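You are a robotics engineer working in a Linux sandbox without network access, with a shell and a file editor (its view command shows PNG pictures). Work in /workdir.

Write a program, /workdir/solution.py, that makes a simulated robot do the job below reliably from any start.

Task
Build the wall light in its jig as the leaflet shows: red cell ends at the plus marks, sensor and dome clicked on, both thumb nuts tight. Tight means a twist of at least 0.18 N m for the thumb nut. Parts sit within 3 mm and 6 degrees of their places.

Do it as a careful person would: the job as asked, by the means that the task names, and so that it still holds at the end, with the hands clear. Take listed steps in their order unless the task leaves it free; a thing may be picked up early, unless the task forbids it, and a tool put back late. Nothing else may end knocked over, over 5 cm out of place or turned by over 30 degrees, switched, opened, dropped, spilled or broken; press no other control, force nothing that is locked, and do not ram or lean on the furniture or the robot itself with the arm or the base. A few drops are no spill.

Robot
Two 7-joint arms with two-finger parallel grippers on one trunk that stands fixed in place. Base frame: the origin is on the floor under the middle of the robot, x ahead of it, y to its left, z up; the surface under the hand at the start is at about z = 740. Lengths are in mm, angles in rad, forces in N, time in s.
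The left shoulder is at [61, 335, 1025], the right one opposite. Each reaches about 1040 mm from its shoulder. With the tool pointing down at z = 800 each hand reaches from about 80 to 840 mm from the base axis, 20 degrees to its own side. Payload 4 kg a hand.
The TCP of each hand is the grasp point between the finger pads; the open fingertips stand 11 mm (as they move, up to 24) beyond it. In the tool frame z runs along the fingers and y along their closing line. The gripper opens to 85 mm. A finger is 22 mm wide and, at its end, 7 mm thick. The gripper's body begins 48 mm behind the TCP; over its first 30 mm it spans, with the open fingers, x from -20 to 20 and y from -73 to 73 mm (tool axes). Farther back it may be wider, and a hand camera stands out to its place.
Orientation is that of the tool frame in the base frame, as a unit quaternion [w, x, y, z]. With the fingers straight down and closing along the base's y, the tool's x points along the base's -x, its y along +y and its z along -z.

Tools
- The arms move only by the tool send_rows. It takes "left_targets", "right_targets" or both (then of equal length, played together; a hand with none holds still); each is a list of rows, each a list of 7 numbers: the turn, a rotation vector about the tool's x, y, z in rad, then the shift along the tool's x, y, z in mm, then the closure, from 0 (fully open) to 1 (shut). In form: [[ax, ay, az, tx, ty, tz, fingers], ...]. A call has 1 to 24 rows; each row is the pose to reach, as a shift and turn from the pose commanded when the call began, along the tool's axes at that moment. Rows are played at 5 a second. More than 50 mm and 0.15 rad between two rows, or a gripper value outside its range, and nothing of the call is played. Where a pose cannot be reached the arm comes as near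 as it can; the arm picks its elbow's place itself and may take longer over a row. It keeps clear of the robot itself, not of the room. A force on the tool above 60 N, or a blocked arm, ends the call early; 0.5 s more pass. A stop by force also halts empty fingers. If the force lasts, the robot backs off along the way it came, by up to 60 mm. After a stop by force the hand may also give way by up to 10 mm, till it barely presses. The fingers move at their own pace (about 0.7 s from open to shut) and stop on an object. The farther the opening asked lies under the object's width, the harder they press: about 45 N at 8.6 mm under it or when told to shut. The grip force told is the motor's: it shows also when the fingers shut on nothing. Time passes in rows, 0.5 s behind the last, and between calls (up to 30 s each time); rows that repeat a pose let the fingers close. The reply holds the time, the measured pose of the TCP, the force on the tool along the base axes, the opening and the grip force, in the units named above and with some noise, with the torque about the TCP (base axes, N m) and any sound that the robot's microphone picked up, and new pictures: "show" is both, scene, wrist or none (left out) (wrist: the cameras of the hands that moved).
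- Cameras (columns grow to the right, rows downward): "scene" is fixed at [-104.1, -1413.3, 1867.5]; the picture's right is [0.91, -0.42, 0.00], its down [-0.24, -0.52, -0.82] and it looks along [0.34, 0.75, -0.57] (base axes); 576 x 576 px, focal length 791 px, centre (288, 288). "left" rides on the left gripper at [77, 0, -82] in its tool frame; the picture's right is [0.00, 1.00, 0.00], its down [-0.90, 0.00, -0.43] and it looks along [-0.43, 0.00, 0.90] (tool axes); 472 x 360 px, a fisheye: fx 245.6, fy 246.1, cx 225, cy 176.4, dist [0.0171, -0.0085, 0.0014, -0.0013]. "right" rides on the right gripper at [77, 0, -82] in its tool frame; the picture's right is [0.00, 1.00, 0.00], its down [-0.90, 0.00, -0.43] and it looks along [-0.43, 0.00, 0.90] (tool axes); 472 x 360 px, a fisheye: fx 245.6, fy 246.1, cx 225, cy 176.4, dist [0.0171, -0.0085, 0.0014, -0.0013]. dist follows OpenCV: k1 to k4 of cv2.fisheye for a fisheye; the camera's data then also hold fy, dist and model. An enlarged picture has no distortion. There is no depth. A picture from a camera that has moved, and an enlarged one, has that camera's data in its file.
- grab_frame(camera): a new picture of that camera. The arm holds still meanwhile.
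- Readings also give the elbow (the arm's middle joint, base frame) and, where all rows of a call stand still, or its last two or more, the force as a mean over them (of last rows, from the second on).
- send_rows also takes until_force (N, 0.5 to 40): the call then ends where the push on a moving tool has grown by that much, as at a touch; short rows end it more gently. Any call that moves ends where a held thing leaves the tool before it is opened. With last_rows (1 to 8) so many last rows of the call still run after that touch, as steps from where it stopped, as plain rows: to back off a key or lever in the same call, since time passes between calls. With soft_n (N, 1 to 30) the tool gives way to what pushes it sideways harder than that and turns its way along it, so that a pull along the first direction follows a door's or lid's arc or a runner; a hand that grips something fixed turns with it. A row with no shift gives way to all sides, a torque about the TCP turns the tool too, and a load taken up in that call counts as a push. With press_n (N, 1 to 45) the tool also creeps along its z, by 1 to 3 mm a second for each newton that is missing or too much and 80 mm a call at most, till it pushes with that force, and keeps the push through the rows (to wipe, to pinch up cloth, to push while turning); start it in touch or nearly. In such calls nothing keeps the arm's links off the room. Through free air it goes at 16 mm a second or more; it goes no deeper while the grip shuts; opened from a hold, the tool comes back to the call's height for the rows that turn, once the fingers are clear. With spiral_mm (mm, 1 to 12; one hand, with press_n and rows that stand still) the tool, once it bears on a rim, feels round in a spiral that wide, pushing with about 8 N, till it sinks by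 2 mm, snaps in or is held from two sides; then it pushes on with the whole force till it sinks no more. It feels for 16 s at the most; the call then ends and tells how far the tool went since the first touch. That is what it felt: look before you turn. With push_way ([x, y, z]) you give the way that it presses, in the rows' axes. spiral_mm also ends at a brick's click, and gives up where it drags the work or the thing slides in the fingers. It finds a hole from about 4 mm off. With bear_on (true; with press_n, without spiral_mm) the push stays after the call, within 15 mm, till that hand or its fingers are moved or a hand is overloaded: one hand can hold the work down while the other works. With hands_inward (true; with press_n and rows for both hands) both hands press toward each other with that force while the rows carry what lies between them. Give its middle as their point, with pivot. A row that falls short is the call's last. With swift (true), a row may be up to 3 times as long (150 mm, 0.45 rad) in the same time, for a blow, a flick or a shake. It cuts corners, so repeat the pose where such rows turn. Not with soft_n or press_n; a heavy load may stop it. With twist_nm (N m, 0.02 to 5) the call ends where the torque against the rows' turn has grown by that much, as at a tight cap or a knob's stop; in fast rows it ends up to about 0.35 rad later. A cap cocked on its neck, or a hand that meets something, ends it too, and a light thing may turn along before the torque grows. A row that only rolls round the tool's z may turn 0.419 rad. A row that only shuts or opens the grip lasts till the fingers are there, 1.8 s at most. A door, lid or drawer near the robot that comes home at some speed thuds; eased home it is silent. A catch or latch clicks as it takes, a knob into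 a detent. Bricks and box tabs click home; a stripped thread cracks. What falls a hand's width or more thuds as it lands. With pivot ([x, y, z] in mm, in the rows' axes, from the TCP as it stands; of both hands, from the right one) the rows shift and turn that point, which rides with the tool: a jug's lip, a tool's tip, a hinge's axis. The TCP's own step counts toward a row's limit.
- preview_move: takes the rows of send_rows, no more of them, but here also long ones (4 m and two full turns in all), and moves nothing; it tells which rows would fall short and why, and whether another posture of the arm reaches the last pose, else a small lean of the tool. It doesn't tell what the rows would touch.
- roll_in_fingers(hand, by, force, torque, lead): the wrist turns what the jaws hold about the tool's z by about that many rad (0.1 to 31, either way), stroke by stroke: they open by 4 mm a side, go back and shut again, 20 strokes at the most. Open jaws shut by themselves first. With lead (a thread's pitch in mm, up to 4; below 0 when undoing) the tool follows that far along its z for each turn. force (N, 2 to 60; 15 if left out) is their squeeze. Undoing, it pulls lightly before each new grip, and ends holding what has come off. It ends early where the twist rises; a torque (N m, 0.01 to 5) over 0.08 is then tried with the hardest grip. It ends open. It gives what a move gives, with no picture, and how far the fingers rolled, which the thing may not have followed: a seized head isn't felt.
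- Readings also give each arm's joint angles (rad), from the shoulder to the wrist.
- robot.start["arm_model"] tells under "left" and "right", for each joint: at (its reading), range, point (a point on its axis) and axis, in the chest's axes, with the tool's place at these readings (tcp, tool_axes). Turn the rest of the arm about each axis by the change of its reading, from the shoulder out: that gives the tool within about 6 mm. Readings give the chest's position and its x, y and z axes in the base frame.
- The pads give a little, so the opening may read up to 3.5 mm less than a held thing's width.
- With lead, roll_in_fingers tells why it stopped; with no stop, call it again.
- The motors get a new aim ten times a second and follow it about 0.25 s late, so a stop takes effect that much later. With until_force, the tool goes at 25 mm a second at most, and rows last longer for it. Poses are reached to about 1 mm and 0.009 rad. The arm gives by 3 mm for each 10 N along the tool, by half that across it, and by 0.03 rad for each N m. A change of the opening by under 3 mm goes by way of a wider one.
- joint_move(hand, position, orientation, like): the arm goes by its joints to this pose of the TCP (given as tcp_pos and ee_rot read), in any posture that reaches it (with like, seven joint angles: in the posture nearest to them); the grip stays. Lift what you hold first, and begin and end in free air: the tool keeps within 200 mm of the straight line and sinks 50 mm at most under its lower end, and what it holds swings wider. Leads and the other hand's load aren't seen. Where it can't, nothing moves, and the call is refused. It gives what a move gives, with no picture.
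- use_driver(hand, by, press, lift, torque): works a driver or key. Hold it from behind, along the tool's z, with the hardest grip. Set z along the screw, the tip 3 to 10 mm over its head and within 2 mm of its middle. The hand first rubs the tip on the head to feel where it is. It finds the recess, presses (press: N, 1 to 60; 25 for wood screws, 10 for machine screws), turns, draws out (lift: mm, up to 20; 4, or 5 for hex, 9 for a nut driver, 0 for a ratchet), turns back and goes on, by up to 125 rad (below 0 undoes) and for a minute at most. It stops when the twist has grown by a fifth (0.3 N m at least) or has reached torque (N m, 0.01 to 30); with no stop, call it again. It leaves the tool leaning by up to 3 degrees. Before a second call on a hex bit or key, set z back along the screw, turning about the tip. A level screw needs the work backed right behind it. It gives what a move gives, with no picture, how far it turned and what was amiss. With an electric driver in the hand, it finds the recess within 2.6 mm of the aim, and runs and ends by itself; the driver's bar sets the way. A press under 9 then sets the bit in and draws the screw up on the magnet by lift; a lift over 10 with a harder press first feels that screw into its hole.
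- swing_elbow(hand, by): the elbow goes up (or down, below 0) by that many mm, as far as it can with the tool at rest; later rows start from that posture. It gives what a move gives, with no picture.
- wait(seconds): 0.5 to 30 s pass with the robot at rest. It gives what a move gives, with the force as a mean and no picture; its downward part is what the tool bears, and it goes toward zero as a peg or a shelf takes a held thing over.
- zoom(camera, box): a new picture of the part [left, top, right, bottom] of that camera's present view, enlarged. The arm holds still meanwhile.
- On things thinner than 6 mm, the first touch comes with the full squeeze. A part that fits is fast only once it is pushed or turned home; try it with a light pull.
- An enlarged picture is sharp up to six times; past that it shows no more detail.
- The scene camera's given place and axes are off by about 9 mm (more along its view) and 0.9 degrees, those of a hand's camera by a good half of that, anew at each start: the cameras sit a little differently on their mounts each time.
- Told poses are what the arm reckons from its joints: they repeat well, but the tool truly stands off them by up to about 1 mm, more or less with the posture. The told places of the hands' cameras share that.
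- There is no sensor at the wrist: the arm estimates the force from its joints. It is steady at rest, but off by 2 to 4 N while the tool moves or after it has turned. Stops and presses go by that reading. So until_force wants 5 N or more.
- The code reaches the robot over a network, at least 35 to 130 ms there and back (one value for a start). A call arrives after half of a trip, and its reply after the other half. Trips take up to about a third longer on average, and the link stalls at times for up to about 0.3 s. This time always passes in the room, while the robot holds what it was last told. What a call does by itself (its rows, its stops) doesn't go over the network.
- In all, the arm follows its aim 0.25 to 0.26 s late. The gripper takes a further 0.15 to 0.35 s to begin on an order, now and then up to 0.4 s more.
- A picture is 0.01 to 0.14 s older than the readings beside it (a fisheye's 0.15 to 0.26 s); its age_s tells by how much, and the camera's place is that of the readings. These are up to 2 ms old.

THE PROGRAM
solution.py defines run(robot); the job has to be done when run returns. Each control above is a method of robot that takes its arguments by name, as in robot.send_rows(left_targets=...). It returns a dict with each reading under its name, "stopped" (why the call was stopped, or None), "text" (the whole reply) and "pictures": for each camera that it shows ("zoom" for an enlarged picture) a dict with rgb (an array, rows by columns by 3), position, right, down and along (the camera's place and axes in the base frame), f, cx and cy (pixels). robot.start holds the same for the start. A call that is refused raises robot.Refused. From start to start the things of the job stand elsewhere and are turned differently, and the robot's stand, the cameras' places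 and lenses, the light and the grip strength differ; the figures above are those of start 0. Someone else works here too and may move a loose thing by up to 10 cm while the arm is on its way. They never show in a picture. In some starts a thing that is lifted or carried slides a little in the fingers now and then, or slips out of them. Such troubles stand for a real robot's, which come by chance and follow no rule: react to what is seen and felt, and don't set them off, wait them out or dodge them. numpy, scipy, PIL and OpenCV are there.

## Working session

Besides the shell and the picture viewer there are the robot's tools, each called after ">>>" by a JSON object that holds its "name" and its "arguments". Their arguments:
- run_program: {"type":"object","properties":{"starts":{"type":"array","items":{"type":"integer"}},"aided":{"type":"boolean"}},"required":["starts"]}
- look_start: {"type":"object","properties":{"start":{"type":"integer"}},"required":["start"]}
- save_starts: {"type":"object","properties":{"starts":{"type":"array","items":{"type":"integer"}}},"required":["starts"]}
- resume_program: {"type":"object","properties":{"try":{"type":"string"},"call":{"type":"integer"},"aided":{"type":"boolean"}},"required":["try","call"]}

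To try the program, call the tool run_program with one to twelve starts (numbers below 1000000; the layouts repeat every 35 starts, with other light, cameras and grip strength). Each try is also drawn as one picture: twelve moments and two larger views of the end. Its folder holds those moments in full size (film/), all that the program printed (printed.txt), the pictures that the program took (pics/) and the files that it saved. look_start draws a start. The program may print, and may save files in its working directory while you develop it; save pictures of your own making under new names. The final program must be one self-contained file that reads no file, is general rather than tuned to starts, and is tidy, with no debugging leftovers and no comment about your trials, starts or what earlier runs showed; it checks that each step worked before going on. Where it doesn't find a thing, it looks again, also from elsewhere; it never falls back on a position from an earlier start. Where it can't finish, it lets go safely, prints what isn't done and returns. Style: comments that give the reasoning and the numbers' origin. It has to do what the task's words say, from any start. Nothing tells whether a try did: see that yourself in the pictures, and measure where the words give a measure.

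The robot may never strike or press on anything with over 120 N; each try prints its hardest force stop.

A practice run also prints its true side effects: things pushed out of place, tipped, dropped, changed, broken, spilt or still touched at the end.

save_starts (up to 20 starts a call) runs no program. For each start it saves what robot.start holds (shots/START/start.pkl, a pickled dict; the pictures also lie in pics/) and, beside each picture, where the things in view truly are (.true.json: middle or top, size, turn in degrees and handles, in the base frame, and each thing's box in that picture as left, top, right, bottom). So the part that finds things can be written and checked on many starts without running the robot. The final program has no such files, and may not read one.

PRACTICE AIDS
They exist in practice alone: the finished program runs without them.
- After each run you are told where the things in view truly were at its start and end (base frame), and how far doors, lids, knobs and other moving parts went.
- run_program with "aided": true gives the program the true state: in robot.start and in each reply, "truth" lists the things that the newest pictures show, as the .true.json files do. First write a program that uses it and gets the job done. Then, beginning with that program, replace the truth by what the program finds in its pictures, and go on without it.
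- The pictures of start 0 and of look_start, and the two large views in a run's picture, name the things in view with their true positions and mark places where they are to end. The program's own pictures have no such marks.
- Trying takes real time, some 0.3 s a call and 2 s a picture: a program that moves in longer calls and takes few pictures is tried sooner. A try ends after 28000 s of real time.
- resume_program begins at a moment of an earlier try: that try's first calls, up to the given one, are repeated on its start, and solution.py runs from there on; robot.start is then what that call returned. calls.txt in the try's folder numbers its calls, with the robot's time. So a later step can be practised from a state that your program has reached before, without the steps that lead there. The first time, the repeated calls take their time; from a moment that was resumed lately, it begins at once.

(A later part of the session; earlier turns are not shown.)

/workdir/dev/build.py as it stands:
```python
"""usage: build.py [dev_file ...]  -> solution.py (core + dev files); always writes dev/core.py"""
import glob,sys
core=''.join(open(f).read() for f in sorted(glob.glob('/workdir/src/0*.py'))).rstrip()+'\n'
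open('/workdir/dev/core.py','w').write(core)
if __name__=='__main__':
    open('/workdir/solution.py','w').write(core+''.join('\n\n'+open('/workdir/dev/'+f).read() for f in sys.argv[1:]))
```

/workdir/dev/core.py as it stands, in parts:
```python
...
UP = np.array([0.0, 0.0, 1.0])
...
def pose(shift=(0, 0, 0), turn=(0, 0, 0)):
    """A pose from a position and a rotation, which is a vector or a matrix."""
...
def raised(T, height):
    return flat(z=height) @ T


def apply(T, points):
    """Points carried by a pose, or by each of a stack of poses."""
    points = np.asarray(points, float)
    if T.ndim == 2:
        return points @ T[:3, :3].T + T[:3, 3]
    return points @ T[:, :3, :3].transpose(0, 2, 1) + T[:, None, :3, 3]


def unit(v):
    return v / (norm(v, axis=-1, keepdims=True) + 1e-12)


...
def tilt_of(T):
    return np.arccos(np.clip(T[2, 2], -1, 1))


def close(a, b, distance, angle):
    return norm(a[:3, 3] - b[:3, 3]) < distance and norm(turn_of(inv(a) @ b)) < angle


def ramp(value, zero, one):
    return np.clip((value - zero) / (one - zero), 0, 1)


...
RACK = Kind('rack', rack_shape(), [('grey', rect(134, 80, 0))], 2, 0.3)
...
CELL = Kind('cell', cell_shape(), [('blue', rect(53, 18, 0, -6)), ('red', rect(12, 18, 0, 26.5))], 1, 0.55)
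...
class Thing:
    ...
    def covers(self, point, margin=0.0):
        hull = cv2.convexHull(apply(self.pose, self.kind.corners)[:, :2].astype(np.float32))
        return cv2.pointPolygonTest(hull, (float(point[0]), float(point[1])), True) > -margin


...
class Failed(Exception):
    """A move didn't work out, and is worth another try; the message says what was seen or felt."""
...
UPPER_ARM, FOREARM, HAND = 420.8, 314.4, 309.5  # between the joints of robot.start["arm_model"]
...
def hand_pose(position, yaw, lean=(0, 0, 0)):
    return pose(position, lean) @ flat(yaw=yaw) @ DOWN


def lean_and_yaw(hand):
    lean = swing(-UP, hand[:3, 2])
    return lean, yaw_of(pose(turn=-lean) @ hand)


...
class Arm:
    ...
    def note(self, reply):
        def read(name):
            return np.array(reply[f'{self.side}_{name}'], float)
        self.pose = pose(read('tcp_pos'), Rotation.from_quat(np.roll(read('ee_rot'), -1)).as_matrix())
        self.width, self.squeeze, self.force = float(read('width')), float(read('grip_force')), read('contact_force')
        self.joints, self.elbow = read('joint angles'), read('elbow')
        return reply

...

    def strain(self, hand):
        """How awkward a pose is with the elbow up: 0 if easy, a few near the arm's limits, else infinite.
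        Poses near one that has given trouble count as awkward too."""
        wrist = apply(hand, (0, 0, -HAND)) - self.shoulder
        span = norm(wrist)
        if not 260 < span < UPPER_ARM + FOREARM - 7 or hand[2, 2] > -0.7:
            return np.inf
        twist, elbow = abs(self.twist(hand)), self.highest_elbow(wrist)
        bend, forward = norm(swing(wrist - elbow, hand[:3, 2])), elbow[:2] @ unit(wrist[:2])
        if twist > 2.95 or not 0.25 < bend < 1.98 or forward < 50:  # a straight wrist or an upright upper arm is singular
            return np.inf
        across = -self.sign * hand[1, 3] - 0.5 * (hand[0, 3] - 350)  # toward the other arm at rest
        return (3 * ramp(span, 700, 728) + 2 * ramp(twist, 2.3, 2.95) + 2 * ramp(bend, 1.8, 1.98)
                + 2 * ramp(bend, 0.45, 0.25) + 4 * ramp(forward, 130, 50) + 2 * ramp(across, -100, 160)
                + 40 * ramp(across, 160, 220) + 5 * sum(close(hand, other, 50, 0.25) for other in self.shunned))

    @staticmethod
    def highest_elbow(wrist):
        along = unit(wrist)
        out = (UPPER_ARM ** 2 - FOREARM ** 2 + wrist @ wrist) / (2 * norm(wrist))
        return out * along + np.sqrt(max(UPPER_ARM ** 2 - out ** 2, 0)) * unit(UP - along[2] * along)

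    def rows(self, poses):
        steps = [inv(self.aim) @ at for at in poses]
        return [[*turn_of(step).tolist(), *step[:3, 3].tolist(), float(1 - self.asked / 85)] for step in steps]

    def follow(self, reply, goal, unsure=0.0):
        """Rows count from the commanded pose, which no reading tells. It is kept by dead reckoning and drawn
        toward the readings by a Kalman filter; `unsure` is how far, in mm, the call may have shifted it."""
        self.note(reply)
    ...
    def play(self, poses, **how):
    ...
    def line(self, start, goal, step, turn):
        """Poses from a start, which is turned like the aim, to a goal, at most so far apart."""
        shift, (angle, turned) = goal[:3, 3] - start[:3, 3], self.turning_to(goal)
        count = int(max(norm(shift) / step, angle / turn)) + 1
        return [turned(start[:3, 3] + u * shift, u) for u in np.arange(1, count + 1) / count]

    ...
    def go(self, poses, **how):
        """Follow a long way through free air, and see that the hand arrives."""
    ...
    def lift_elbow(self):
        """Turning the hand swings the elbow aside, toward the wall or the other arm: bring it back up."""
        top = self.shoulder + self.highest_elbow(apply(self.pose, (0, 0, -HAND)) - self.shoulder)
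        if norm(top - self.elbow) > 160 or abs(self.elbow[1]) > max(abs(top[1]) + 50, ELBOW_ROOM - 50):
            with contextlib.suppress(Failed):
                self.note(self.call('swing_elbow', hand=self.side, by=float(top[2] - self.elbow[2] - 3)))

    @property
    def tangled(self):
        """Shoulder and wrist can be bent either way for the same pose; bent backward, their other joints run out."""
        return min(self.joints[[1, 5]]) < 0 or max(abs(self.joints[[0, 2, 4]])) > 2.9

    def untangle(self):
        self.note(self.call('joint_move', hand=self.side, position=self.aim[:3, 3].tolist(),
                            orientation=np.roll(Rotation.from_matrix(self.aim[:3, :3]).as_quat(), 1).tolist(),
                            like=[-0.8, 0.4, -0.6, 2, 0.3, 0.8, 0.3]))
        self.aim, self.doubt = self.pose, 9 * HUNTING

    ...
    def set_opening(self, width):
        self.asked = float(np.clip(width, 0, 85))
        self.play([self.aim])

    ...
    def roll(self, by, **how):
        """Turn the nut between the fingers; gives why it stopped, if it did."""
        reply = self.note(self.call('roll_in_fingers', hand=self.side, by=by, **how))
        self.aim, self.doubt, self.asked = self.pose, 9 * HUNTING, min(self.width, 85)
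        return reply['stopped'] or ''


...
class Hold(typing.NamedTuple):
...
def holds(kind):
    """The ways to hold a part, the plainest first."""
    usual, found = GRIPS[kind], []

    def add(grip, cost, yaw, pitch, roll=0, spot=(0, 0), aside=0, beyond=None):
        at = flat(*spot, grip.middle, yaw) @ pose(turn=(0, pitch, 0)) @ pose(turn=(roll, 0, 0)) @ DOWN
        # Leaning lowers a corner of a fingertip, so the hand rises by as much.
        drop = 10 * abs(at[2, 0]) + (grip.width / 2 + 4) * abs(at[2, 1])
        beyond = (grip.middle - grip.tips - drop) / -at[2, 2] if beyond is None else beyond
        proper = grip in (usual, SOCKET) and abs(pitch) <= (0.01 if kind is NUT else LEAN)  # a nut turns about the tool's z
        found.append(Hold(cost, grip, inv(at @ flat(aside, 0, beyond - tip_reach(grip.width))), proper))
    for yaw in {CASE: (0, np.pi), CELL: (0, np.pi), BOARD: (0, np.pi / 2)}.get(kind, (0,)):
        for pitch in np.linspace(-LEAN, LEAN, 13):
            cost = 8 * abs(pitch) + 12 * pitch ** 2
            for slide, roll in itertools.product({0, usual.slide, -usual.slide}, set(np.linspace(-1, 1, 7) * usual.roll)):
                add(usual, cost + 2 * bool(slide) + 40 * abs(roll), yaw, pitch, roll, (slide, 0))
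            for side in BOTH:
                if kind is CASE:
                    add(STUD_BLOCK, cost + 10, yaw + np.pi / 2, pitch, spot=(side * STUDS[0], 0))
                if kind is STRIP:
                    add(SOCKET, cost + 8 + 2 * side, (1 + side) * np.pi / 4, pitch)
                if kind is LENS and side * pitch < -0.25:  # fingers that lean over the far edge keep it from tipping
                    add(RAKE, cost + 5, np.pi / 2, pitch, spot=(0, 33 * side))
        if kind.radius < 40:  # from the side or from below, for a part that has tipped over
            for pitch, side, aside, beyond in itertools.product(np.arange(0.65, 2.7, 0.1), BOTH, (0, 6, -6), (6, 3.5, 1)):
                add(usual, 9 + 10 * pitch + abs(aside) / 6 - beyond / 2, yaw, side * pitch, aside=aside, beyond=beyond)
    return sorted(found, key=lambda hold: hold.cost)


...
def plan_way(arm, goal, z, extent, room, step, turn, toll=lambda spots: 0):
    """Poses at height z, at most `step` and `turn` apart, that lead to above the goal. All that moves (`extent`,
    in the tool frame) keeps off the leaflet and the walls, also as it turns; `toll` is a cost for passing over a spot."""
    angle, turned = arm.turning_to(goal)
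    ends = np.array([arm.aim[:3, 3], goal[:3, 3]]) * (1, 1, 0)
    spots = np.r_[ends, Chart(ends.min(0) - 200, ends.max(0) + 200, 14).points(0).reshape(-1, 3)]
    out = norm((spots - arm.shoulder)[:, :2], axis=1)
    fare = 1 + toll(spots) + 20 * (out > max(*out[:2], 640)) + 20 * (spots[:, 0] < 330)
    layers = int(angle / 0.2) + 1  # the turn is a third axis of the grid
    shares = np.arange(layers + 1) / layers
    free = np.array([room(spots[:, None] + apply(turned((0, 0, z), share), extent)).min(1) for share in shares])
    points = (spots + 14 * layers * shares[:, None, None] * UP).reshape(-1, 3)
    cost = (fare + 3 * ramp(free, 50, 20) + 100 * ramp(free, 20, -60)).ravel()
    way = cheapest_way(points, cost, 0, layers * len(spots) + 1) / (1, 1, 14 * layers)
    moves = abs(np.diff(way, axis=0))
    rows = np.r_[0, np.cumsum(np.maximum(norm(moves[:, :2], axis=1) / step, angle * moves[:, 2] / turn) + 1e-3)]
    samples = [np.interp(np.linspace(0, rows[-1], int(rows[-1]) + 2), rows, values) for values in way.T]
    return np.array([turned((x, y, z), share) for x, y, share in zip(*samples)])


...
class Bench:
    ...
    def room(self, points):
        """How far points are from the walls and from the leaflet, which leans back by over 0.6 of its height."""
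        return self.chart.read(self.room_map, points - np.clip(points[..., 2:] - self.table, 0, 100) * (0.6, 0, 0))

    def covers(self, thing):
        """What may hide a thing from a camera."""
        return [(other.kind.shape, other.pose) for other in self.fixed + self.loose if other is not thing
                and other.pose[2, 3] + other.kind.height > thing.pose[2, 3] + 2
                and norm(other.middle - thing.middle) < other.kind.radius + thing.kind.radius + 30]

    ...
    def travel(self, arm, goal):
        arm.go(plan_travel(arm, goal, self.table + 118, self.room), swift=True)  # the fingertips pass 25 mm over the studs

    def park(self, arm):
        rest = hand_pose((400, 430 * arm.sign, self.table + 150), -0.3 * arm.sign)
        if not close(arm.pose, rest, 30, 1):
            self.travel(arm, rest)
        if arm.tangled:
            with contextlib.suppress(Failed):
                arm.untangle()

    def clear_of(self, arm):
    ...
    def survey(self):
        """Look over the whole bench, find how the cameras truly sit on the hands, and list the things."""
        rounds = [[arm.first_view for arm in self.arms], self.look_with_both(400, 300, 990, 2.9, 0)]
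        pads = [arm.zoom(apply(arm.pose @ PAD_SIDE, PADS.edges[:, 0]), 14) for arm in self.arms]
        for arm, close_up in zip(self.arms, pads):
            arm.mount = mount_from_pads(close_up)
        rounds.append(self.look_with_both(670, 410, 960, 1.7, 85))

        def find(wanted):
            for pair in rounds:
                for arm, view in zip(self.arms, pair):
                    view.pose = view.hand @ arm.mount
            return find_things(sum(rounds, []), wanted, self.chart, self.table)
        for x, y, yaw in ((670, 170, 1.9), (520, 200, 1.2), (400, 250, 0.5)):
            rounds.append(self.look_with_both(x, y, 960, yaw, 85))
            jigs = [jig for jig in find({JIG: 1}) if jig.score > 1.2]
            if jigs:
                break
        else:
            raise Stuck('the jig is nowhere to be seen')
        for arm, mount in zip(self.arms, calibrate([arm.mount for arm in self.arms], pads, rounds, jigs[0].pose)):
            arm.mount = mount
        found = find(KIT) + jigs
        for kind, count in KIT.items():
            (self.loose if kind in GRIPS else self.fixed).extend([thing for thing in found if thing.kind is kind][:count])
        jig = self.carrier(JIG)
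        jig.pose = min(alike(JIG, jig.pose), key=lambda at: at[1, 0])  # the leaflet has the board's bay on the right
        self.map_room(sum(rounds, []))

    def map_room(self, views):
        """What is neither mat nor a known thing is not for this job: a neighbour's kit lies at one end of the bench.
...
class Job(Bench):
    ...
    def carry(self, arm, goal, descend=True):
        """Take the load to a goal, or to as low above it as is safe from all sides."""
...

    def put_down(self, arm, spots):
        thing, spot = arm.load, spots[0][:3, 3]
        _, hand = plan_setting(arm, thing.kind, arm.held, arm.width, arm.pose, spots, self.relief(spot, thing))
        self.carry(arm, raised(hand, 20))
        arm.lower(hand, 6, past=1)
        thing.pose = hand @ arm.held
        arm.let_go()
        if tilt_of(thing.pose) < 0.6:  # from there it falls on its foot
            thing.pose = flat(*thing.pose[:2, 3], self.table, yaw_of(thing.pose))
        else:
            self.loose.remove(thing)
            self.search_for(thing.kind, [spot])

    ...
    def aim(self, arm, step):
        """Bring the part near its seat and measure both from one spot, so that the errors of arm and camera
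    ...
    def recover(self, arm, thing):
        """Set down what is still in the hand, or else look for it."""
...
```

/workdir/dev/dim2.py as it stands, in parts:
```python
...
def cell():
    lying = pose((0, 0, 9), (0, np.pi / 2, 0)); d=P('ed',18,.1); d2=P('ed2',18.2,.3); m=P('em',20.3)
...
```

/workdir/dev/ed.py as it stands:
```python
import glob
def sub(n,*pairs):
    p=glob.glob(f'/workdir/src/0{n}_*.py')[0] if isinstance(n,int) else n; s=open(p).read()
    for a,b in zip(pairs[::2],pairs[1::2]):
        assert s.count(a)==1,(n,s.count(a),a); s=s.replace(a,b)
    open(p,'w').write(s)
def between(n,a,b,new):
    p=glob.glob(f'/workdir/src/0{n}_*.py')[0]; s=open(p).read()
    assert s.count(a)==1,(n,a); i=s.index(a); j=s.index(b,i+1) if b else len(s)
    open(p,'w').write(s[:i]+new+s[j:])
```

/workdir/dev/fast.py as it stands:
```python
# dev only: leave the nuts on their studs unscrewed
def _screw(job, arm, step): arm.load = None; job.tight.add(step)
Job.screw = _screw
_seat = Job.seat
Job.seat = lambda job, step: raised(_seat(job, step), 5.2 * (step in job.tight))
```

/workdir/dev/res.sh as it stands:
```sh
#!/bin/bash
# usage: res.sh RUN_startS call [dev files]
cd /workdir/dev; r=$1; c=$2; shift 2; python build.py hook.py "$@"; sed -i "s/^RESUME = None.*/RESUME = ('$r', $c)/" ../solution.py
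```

View /workdir/runs/028_start24/film.png

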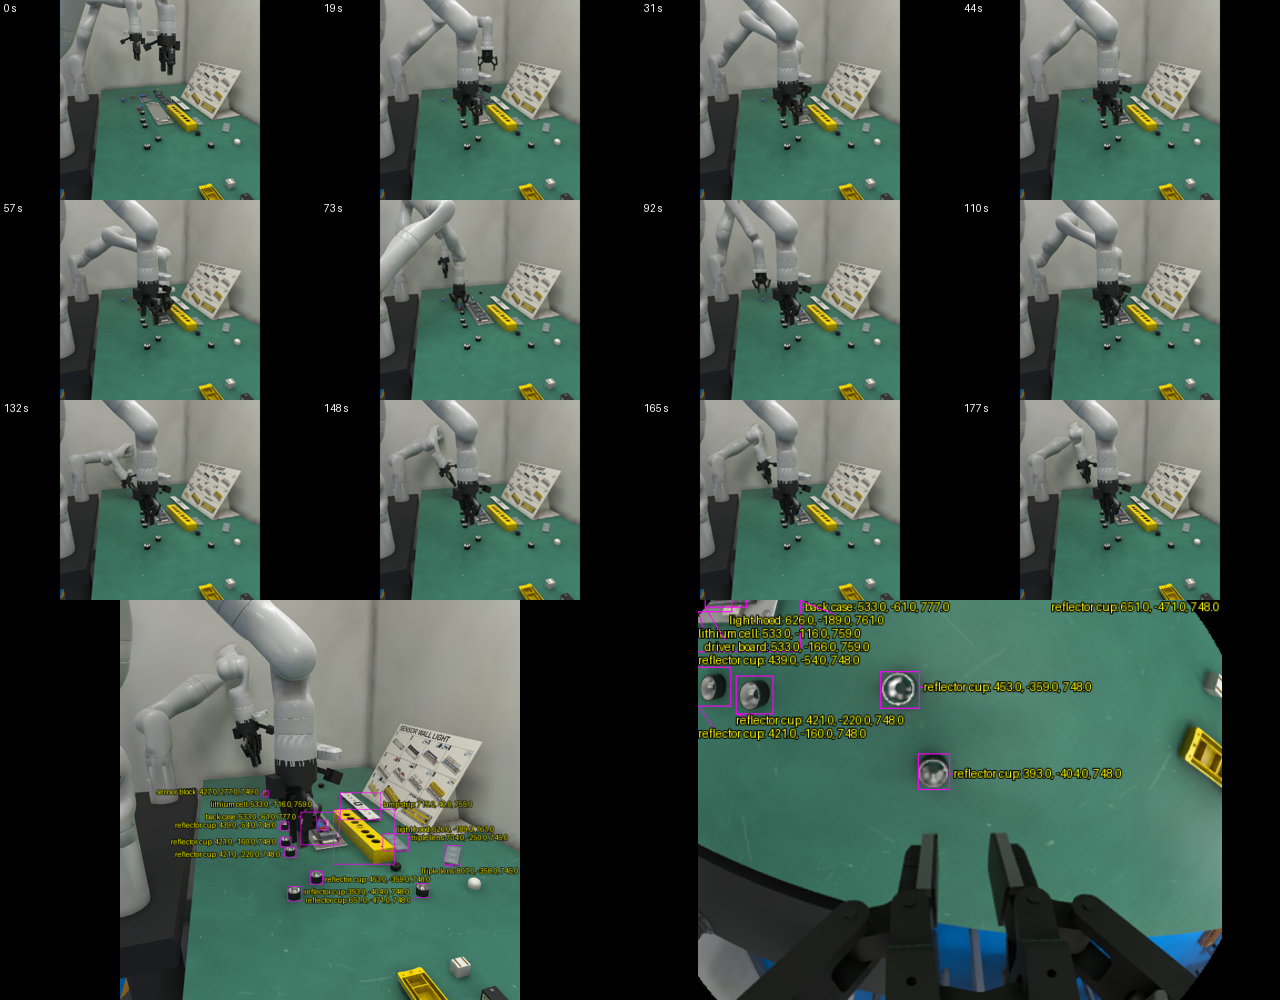

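```bash
cd /workdir/dev; python - <<'E'
from ed import *
between(5,"    def strain(self, hand):","    def rows(self, poses):",'''    def strain(self, hand):
        """How awkward a pose is with the elbow up: 0 if easy, a few near the arm's limits, else infinite.
        Poses near one that has given trouble count as awkward too."""
        stretch, twist = self.stretch(hand[:3, 3], hand[:3, 2]), abs(self.twist(hand))
        if stretch == np.inf or twist > 2.95 or hand[2, 2] > -0.7:
            return np.inf
        across = -self.sign * hand[1, 3] - 0.5 * (hand[0, 3] - 350)  # toward the other arm at rest
        return (stretch + 2 * ramp(twist, 2.3, 2.95) + 2 * ramp(across, -100, 160) + 40 * ramp(across, 160, 220)
                + 5 * sum(close(hand, other, 50, 0.25) for other in self.shunned))

    def stretch(self, places, pointing):
        """The part of the strain that is in shoulder, elbow and wrist, for a tool at these places."""
        wrist = places - HAND * pointing - self.shoulder
        span, elbow = norm(wrist, axis=-1), self.highest_elbow(wrist)
        forearm, forward = unit(wrist - elbow), (elbow[..., :2] * unit(wrist[..., :2])).sum(-1)
        bend = np.arccos(forearm @ pointing)
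        onward = unit(forearm * (forearm * elbow).sum(-1, keepdims=True) - elbow) @ pointing  # bent the way the elbow is
        # A straight wrist or an upright upper arm is singular.
        possible = (span > 280) & (span < UPPER_ARM + FOREARM - 7) & (onward > 0.2) & (bend < 1.98) & (forward > 50)
        return np.where(possible, 3 * ramp(span, 700, 728) + 2 * ramp(bend, 1.8, 1.98) + 2 * ramp(onward, 0.43, 0.2)
                        + 4 * ramp(forward, 130, 50), np.inf)

    @staticmethod
    def highest_elbow(wrist):
        along, span = unit(wrist), norm(wrist, axis=-1, keepdims=True)
        out = np.minimum((UPPER_ARM ** 2 - FOREARM ** 2 + span ** 2) / (2 * span), UPPER_ARM)
        return out * along + np.sqrt(UPPER_ARM ** 2 - out ** 2) * unit(UP - along[..., 2:] * along)

''')
sub(5,"""    def untangle(self):
        self.note(self.call('joint_move', hand=self.side, position=self.aim[:3, 3].tolist(),
                            orientation=np.roll(Rotation.from_matrix(self.aim[:3, :3]).as_quat(), 1).tolist(),""",
"""    def untangle(self, goal):
        self.note(self.call('joint_move', hand=self.side, position=goal[:3, 3].tolist(),
                            orientation=np.roll(Rotation.from_matrix(goal[:3, :3]).as_quat(), 1).tolist(),""")
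sub(7,"""        if not close(arm.pose, rest, 30, 1):
            self.travel(arm, rest)
        if arm.tangled:
            with contextlib.suppress(Failed):
                arm.untangle()
""","""        with contextlib.suppress(Failed):
            if not close(arm.pose, rest, 30, 1):
                self.travel(arm, rest)
        if not close(arm.pose, rest, 30, 1):
            arm.untangle(rest)
        elif arm.tangled:
            with contextlib.suppress(Failed):
                arm.untangle(rest)
""","""        self.map_room(sum(rounds, []))
""","""        for cell, rack in itertools.product(self.loose, self.fixed):
            if cell.kind is CELL and rack.kind is RACK and rack.covers(cell.middle, 5):
                cell.pose = raised(cell.pose, 4)
        self.map_room(sum(rounds, []))
""")
sub(6,"""    out = norm((spots - arm.shoulder)[:, :2], axis=1)
    fare = 1 + toll(spots) + 20 * (out > max(*out[:2], 640)) + 20 * (spots[:, 0] < 330)
    layers = int(angle / 0.2) + 1  # the turn is a third axis of the grid
    shares = np.arange(layers + 1) / layers
    free = np.array([room(spots[:, None] + apply(turned((0, 0, z), share), extent)).min(1) for share in shares])
    points = (spots + 14 * layers * shares[:, None, None] * UP).reshape(-1, 3)
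    cost = (fare + 3 * ramp(free, 50, 20) + 100 * ramp(free, 20, -60)).ravel()
""","""    layers = int(angle / 0.2) + 1  # the turn is a third axis of the grid
    hands = [turned((0, 0, z), k / layers) for k in range(layers + 1)]
    free = np.array([room(spots[:, None] + apply(hand, extent)).min(1) for hand in hands])
    stretch = np.array([arm.stretch(spots + z * UP, hand[:3, 2]) for hand in hands])
    points = (spots + 14 * np.arange(layers + 1)[:, None, None] * UP).reshape(-1, 3)
    cost = (1 + toll(spots) + np.minimum(stretch, 30) + 3 * ramp(free, 50, 20) + 100 * ramp(free, 20, -60)).ravel()
""")
E
python build.py hook.py fast.py; cat t8.py; cat t27.py; cat t.py | head -60
```

```text
from t import *
NAMES={'back case':CASE,'light hood':HOOD,'lamp strip':STRIP,'lithium cell':CELL,'driver board':BOARD,'reflector cup':CUP,'triple lens':LENS,'sensor block':SENSOR,'sensor dome':DOME,'thumb nut':NUT}
class Rb: pass
def mk(s):
    r=Rb(); r.start=pickle.load(open(f'../shots/{s}/start.pkl','rb')); j=Job(r)
    j.loose=[Thing(NAMES[t['name']],flat(*t['centre'][:2],740+RESTS_AT.get(NAMES[t['name']],0),np.radians(t['yaw']))) for t in truth(s) if t['name'] in NAMES]
    st=[t for t in j.loose if t.kind is STRIP][0]
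    J=flat(*(st.pose[:2,3]-[183,100]),746,-np.pi/2); jx,jy=J[:2,3]; P=j.chart.points(0)
    j.fixed=[Thing(JIG,J)]
    j.room_map=np.minimum(np.maximum(jx+235-P[...,0],abs(P[...,1]-jy)-212),np.minimum(jx+458-P[...,0],jy+630-P[...,1]))
    return j
if __name__=='__main__':
  for s in range(int(sys.argv[1]),35,2):
    j=mk(s); out=[]
    for step in STEPS:
        th,p,spots=j.choose(step)
        if not th:
            c=[t for t in j.loose if t.kind is step.kind]
            if not c: continue
            th=c[0]; out.append(f'{th.kind.name} NONE {th.middle.round()} {np.degrees(yaw_of(th.pose)):.0f}')
        else:
            l=np.degrees(lean_and_yaw(inv(p.hold.held))[0])
            if p.hold.grip is not GRIPS[th.kind] or p.cost>9 or spots or abs(p.hand[2,1])>.01: out.append(f'{th.kind.name.split()[-1]} {p.arm.side[0]} c{p.cost:.0f} r{np.degrees(p.hand[2,1]):.0f} p{np.degrees(p.hand[2,0]):.0f}'+(' STOP' if spots else '')+(f' w{p.hold.grip.width:.0f}' if p.hold.grip is not GRIPS[th.kind] else '')+(f' {th.middle.round()}' if p.cost>14 else ''))
        th.pose=j.seat(step); j.loose.remove(th); j.fixed.append(th)
    print(s,j.fixed[0].pose[:2,3].astype(int),' | '.join(out),flush=True)
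from t8 import *
for s in range(int(sys.argv[1]),35,2):
    j=mk(s); out=[]; t0=time.time(); n=0
    for step in STEPS:
        th,p,spots=j.choose(step)
        if not th: continue
        if th.middle[0]>j.fixed[0].middle[0]+150 or th.kind.radius>100:
            a=p.arm; a.aim=a.pose=p.hand; a.joints=a.joints.copy(); a.joints[6]=-a.sign*a.twist(p.hand); a.load=th; a.held=p.hold.held; a.width=p.hold.grip.width
            seats=spots or alike(step.kind,j.seat(step)); _,hand=plan_setting(a,th.kind,a.held,a.width,a.pose,seats,j.relief(seats[0][:3,3],th))
            t1=time.time(); P=np.array(plan_carry(a,raised(hand,40),j.relief(p.hand[:3,3]/2+hand[:3,3]/2,th,700))); n=max(n,time.time()-t1)
            ext=np.concatenate([apply(a.held,th.kind.shape.edges[::4,0]),*hand_points(round(a.width))]); fr=j.room(apply(P,ext)).min(1)
            if fr.min()<15 or len(P)>40: out.append(f'{th.kind.name.split()[-1]} {j.room(apply(p.hand,ext)).min():.0f}>{fr.min():.0f} n{len(P)}')
            a.load=None
        th.pose=j.seat(step); j.loose.remove(th); j.fixed.append(th)
    if out or n>2.5: print(s,f'{n:.1f}s',' | '.join(out),flush=True)
import build
from core import *
import core, pickle, time, sys, json
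from tools import log, truth, mont
np.set_printoptions(suppress=True, precision=3, linewidth=200)
S12=(0,1,3,6,9,10,13,18,23,26,27,32)
def oldview(d,m=None): return View(d,pose(d['tp'],d['tR']),d['w'],NOM if m is None else m)
def draw(v,items,scale=1,crop=None):
    im=cv2.resize(np.ascontiguousarray(v.rgb[:,:,::-1]).astype(np.uint8),None,fx=scale,fy=scale,interpolation=cv2.INTER_CUBIC)
    for k,(sh,at,*cov) in enumerate(items):
        e=v.outline(sh,at,*cov)
        for u in (v.project(apply(at,e[:,0]))+.5)*scale-.5:
            if 0<=u[0]<im.shape[1]-1 and 0<=u[1]<im.shape[0]-1: im[int(round(u[1])),int(round(u[0]))]=[(255,0,255),(0,255,255),(0,0,255)][k%3]
    return im
NOM=pose([77,0,-82],Rotation.from_matrix(np.array([[0,1,0],[-.903,0,-.43],[-.43,0,.903]]).T).as_matrix())
def padfix(d): return mount_from_pads(oldview(d))
KINDS={k.name:k for k in KIT}
def vw(L,i,mount=None):
    d=L['views'][i]; return View(d['pic'],d['hand'],d['width'],d['mount'] if mount is None else mount)
def covers_of(f):
    j=Job.__new__(Job); j.fixed=[Thing(KINDS[n],p) for n,p in f['others']]; j.loose=[]; return j.covers(Thing(KINDS[f['kind']],f['guess']))
def showviews(run,ids,cols=4,scale=1,out='/workdir/tmp/m.png',marks=True):
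    L=log(run); ims=[]
    for i in ids: ims.append(draw(vw(L,i),[(KINDS[f['kind']].shape,f['at'],covers_of(f)) for f in L['fits'] if f['view']==i and marks],scale))
    mont(ims,cols,out,1,[str(i) for i in ids])
class Replay:
    class Refused(Exception): pass
    def __init__(s,run): L=log(run); s.start=L['start']; s.calls=list(L['calls'])
    def __getattr__(s,n):
        def g(**k):
            m,_,r=s.calls.pop(0); assert m==n,(m,n); return r
        return g
```

```bash
cd /workdir/dev; sed -i "s/            if fr.min()<15 or len(P)>40:/            st=max(a.stretch(h[:3,3],h[:3,2]) for h in P)\n            if st>5: out.append(f'{th.kind.name} STRETCH {st}')\n            if fr.min()<15 or len(P)>40:/; s/if th.middle\[0\]>j.fixed\[0\].middle\[0\]+150 or th.kind.radius>100:/if True:/" t27.py; (python t8.py 0 > ../tmp/a0 2>&1; python t27.py 0 >> ../tmp/a0 2>&1) & (sleep 2; python t8.py 1 > ../tmp/a1 2>&1;  python t27.py 1 >> ../tmp/a1 2>&1); wait; cat ../tmp/a0 ../tmp/a1 | grep -v '\] *$' | cut -c1-200
```

```text
0 [532 -60] cell l c6 r4 p6 | lens r c12 r0 p22 STOP w25
2 [532  90] lens r c7 r3 p0
4 [582 -10] strip l c7 r-2 p11 | lens r c6 r3 p0
8 [582  40] strip l c5 r-2 p0 | lens r c11 r6 p11
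10 [532 -60] board l c10 r0 p11
12 [582  90] strip l c4 r-2 p0 | lens r c8 r6 p0
16 [532  40] cell l c7 r-4 p-6
20 [532  40] cell l c10 r8 p6 | lens r c12 r3 p22
26 [582 140] board l c7 r0 p22 STOP | lens r c8 r3 p11 | lens l c11 r-3 p22
28 [582 -10] strip l c7 r-2 p11
34 [582  40] board l c5 r0 p11 STOP | cell l c10 r8 p0 | strip l c5 r-2 p0
0 0.3s lens 30>30 n42
16 0.3s lens STRETCH inf
20 0.3s lens 10>10 n24
26 0.4s cup 13>13 n27
32 0.4s sensor 0>0 n23 | lens STRETCH inf
1 [532 140] lens r c14 r5 p-22
3 [582 140] board l c9 r0 p17
7 [532 -10] lens r c11 r0 p-22
9 [534  27] board l c4 r0 p6 STOP
13 [582  90] board l c4 r0 p11 STOP | lens l c9 r0 p22
15 [582  90] strip l c4 r-2 p0
19 [582  90] board l c11 r0 p17 | strip l c4 r-2 p0
23 [532 140] lens r c14 r8 p11
27 [532  40] lens r c10 r6 p11
29 [582  90] case l c4 r-3 p0 | strip l c4 r-2 p0 | lens l c11 r0 p22
31 [587  76] strip l c5 r-2 p0 | sensor l c12 r0 p22
1 0.4s cup 13>13 n22 | lens 4>4 n35
7 0.3s lens 3>8 n27
17 0.3s lens -1>9 n30
19 0.4s lens 5>8 n24
21 0.4s board 11>11 n22 | lens 1>6 n32
23 0.3s lens 6>6 n26
27 0.4s cup 7>7 n21
31 0.4s sensor -4>0 n23
```

```bash
cd /workdir/dev; sed "s/for s in range(int(sys.argv\[1\]),35,2):/for s in (16,32):/; s/if st>5: out.append(f'{th.kind.name} STRETCH {st}')/if st>5: print(p.arm.side,[(h[:3,3].round().tolist(),round(float(a.stretch(h[:3,3],h[:3,2])),1)) for h in P[::2]],P[0][:3,2],P[-1][:3,2])/" t27.py > t27b.py; python t27b.py
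```

```text
right [([709.0, -94.0, 787.0], 0.0), ([709.0, -94.0, 809.0], 0.2), ([696.0, -49.0, 809.0], 0.7), ([696.0, -0.0, 810.0], 3.0), ([667.0, 36.0, 810.0], 2.1), ([623.0, 42.0, 810.0], 0.0), ([582.0, 24.0, 821.0], 0.0), ([550.0, -10.0, 832.0], 0.0)] [ 0. -0. -1.] [ 0.  0. -1.]
right [([714.0, -93.0, 787.0], 0.4), ([714.0, -93.0, 809.0], 0.7), ([696.0, -58.0, 809.0], 0.3), ([696.0, -10.0, 809.0], 2.5), ([676.0, 29.0, 810.0], 2.7), ([628.0, 29.0, 810.0], 0.0), ([590.0, 13.0, 821.0], 0.0), ([553.0, -14.0, 832.0], 0.0)] [-0. -0. -1.] [-0. -0. -1.]
32 0.3s sensor 0>0 n23
```

```bash
cd /workdir/dev; python - <<'E'
from ed import *
sub(6,"np.minimum(stretch, 30)","np.minimum(6 * stretch, 50)",
"""    return sorted(found, key=lambda hold: hold.cost)
""","""        if not kind.ways:  # straight from below, to be handed over
            add(usual, 12, yaw, np.pi, beyond=4)
    return sorted(found, key=lambda hold: hold.cost)
""")
sub(8,"""    def put_down(self, arm, spots):
        thing, spot = arm.load, spots[0][:3, 3]
""",'''    def hand_over(self, giver):
        """Pass a part that lay upside down to the other hand, which takes it from the opposite side. Gives that arm."""
        taker, = (arm for arm in self.arms if arm is not giver)
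        thing, hold = giver.load, holds(giver.load.kind)[0]

        def facing(arm, share):
            """From pointing down (0) to pointing at the other hand (1), with the fingers crosswise to that one's."""
            spot = 400, arm.sign * (190 - 150 * share) - 60, self.table + 150
            return hand_pose(spot, np.pi / 4, (-arm.sign * share * np.pi / 2, 0, 0))

        def lean(arm, shares):
            for share in shares:  # in stages, so that the elbow is kept up
                arm.go(arm.line(arm.aim, facing(arm, share), 20, 0.12))
        self.carry(giver, facing(giver, 0))
        taker.asked = hold.grip.width + 18
        self.travel(taker, facing(taker, 0))
        try:
            for arm in (taker, giver):
                lean(arm, (0.35, 0.7, 1))
            goal = pose((giver.pose @ giver.held - taker.aim @ hold.held)[:3, 3]) @ taker.aim
            taker.play(taker.line(taker.aim, goal, 5, 0.1) + [goal], until_force=9)
            taker.set_opening(hold.grip.width - 9)
            if abs(taker.width - hold.grip.width) < 2:
                giver.load, taker.load, taker.held = None, thing, hold.held
        finally:
            for arm in sorted(self.arms, key=lambda arm: arm.load is not None):
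                if not arm.load or arm.empty:
                    arm.load = None
                    arm.set_opening(hold.grip.width + 18)
                lean(arm, [share for share in (0.95, 0.65, 0.3, 0) if share * np.pi / 2 <= norm(lean_and_yaw(arm.aim)[0])])
        if not taker.load:
            raise Failed(f'the {taker.side} hand did not get hold of the {thing.kind.name}')
        self.park(giver)
        return taker

    def put_down(self, arm, spots):
        thing, spot = arm.load, spots[0][:3, 3]
        if tilt_of(arm.held) < 0.1:
            arm = self.hand_over(arm)
""",
"""            self.recover(plan.arm, thing)""","""            self.recover(next((arm for arm in self.arms if arm.load), plan.arm), thing)""")
E
cat exp.py; grep -n "STEP 16" ../runs/026_start12/out.txt; grep -n "STEP 16\|EXAM" ../runs/025_start4/out.txt | head -8
```

```text
def _exp(job):
    job.survey()
    near,far=sorted((t for t in job.loose if t.kind is LENS),key=lambda t:t.middle[0])
    def tr(arm,t): arm.zoom(t.points,25); _say('  TRUTH',[(x['centre'],x['yaw'],x.get('tilt')) for x in _R[-1][2]['truth'] if 'lens' in x['name'] and norm(x['centre']-t.middle)<130],arm.force)
    arm=job.arms[1]; job.clear_of(arm)
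    at=max(alike(LENS,far.pose),key=lambda a:a[0,1]); out=at[:3,1]
    lean=0.35
    hand=hand_pose(apply(at,(0,16.4+12,2.5)),yaw_of(at)+np.pi/2,lean*np.cross(out,UP))@flat(11,0,-tip_reach(40))
    arm.asked=40; arm.travel(raised(hand,40),860); tr(arm,far); arm.lower(hand,9)
    for k in range(3):
        arm.play([pose(-out*d)@arm.aim for d in (6,12,18,24,30,30)]); tr(arm,far)
    arm.move(pose(out*8+UP*5)@arm.aim); arm.let_go(); tr(arm,far)
    arm=job.arms[0 if near.middle[1]>-50 else 1]; job.clear_of(arm)
    for roll in (0.12,0.16,0.2,0.23):
        def H():
            hs=[]
            for at in alike(LENS,near.pose):
                h=at@flat(z=9.5)@pose(turn=(roll*np.sign(at[0,1]),0,0))@DOWN
                low=apply(h,hand_points(33)[0])[:,2].min()
                hs.append(h@flat(z=(low-740)/np.cos(roll)))
            return min(hs,key=arm.strain)
        arm.asked=45; arm.travel(raised(H(),HOVER),840)
        near.pose,m=job.measure(arm.zoom(near.points,14),near,(9,9,1,.003,.003,.1),(10,10,0,0,0,.1))
        hand=H(); arm.lower(hand,9); arm.set_opening(24); _say('closed',roll,arm.width,arm.squeeze); tr(arm,near)
        arm.play(plumb(arm.aim,hand[2,3]+25,10)); a=arm.aim; arm.play([flat(x)@a for x in (20,40,20,0,0)]); _say('  shaken',arm.width,arm.squeeze); tr(arm,near)
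        arm.lower(raised(hand,1),9); arm.let_go(); tr(arm,near)
Job.build=_exp
287:[221 373] STEP 16 dome
283:[219 356] STEP 16 dome
291:[233 376] EXAMINE#0 v86 dome [ 565. -250.  748.] -> [ 565.6 -251.3  749.4] tilt=0 m=1.21 cpu=2
292:[233 376] STEP 16 dome
300:[247 398] EXAMINE#1 v91 dome [ 478. -170.  748.] -> [ 481.1 -168.   750.2] tilt=176 m=0.88 cpu=2
301:[247 398] STEP 16 dome
309:[262 426] EXAMINE#2 v95 dome [473.  28. 748.] -> [471.9  24.7 750.6] tilt=180 m=1.10 cpu=2
310:[262 426] STEP 16 dome
320:[281 465] EXAMINE#3 v99 dome [470. -22. 748.] -> [469.1 -24.2 749.6] tilt=179 m=1.12 cpu=2  File "<stdin>", line 10
    """,'''    def hand_over(self, giver):
        ^
SyntaxError: unterminated triple-quoted string literal (detected at line 50)
```

```bash
cd /workdir/dev; python - <<'E'
from ed import *
sub(6,"np.minimum(stretch, 30)","np.minimum(6 * stretch, 50)",
"""    return sorted(found, key=lambda hold: hold.cost)
""","""        if not kind.ways:  # straight from below, to be handed over
            add(usual, 12, yaw, np.pi, beyond=4)
    return sorted(found, key=lambda hold: hold.cost)
""")
sub(8,"""    def put_down(self, arm, spots):
        thing, spot = arm.load, spots[0][:3, 3]
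""",'''    def hand_over(self, giver):
        """Pass a part that lay upside down to the other hand, which takes it from the opposite side. Gives that arm."""
        taker, = (arm for arm in self.arms if arm is not giver)
        thing, hold = giver.load, holds(giver.load.kind)[0]

        def facing(arm, share):
            """From pointing down (0) to pointing at the other hand (1), with the fingers crosswise to that one's."""
            spot = 400, arm.sign * (190 - 150 * share) - 60, self.table + 150
            return hand_pose(spot, np.pi / 4, (-arm.sign * share * np.pi / 2, 0, 0))

        def lean(arm, shares):
            for share in shares:  # in stages, so that the elbow is kept up
                arm.go(arm.line(arm.aim, facing(arm, share), 20, 0.12))
        self.carry(giver, facing(giver, 0))
        taker.asked = hold.grip.width + 18
        self.travel(taker, facing(taker, 0))
        try:
            for arm in (taker, giver):
                lean(arm, (0.35, 0.7, 1))
            goal = pose((giver.pose @ giver.held - taker.aim @ hold.held)[:3, 3]) @ taker.aim
            taker.play(taker.line(taker.aim, goal, 5, 0.1) + [goal], until_force=9)
            taker.set_opening(hold.grip.width - 9)
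            if abs(taker.width - hold.grip.width) < 2:
                giver.load, taker.load, taker.held = None, thing, hold.held
        finally:
            for arm in sorted(self.arms, key=lambda arm: arm.load is not None):
                if not arm.load or arm.empty:
                    arm.load = None
                    arm.set_opening(hold.grip.width + 18)
                lean(arm, [share for share in (0.95, 0.65, 0.3, 0) if share * np.pi / 2 <= norm(lean_and_yaw(arm.aim)[0])])
        if not taker.load:
            raise Failed(f'the {taker.side} hand did not get hold of the {thing.kind.name}')
        self.park(giver)
        return taker

    def put_down(self, arm, spots):
        thing, spot = arm.load, spots[0][:3, 3]
        if tilt_of(arm.held) < 0.1:
            arm = self.hand_over(arm)
''',
"""            self.recover(plan.arm, thing)""","""            self.recover(next((arm for arm in self.arms if arm.load), plan.arm), thing)""")
E
./res.sh 025_start4 247; echo 'del STEPS[17:]' >> ../solution.py
```

```text
(no output)
```

>>> {"name": "resume_program", "arguments": {"try": "025_start4", "call": 247, "aided": true}}

```text
start 4: the program ran to its end; ended at 864 s after 249 calls; force stops 0; side effects: none; picture: runs/029_start4/film.png
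truly, at the start (base frame, mm): back case middle [690.0, 186.0, 771.0], turned -86.0 degrees; light hood middle [694.0, -146.0, 761.0], turned -88.0 degrees; lamp strip middle [765.0, 90.0, 755.0], turned -90.0 degrees; lithium cell middle [440.0, 298.0, 749.0], turned 176.0 degrees; lithium cell middle [558.0, 264.0, 753.0], turned 0.0 degrees; lithium cell middle [366.0, 147.0, 749.0], turned 54.0 degrees; driver board middle [770.0, 304.0, 749.0], turned 51.0 degrees; reflector cup middle [480.0, -2.0, 748.0], turned 171.0 degrees; reflector cup middle [655.0, -342.0, 748.0], turned 43.0 degrees; reflector cup middle [651.0, -479.0, 748.0], turned -178.0 degrees; reflector cup middle [507.0, -91.0, 748.0], turned 94.0 degrees; reflector cup middle [803.0, -328.0, 748.0], turned -79.0 degrees; reflector cup middle [502.0, -232.0, 748.0], turned 158.0 degrees; triple lens middle [764.0, -181.0, 745.0], turned -86.0 degrees; triple lens middle [725.0, -366.0, 745.0], turned -66.0 degrees; sensor block middle [469.0, 410.0, 749.0], turned 155.0 degrees
truly, at the end (base frame, mm): back case middle [584.0, -9.0, 777.0], turned -90.0 degrees; light hood middle [584.0, -10.0, 779.0], turned -90.0 degrees; lamp strip middle [584.0, -10.0, 774.0], turned -90.0 degrees; triple lens middle [585.0, -75.0, 786.0], turned -90.0 degrees; sensor dome middle [467.0, 27.0, 749.0], turned 177.0 degrees; thumb nut middle [591.0, 372.0, 747.0], turned 41.0 degrees; thumb nut middle [454.0, -406.0, 747.0], turned -119.0 degrees; lower shell middle [563.0, -691.0, 751.0], turned -90.0 degrees; plug block middle [643.0, -620.0, 750.0], turned -90.0 degrees; torch battery middle [648.0, -690.0, 752.0], turned -90.0 degrees
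```

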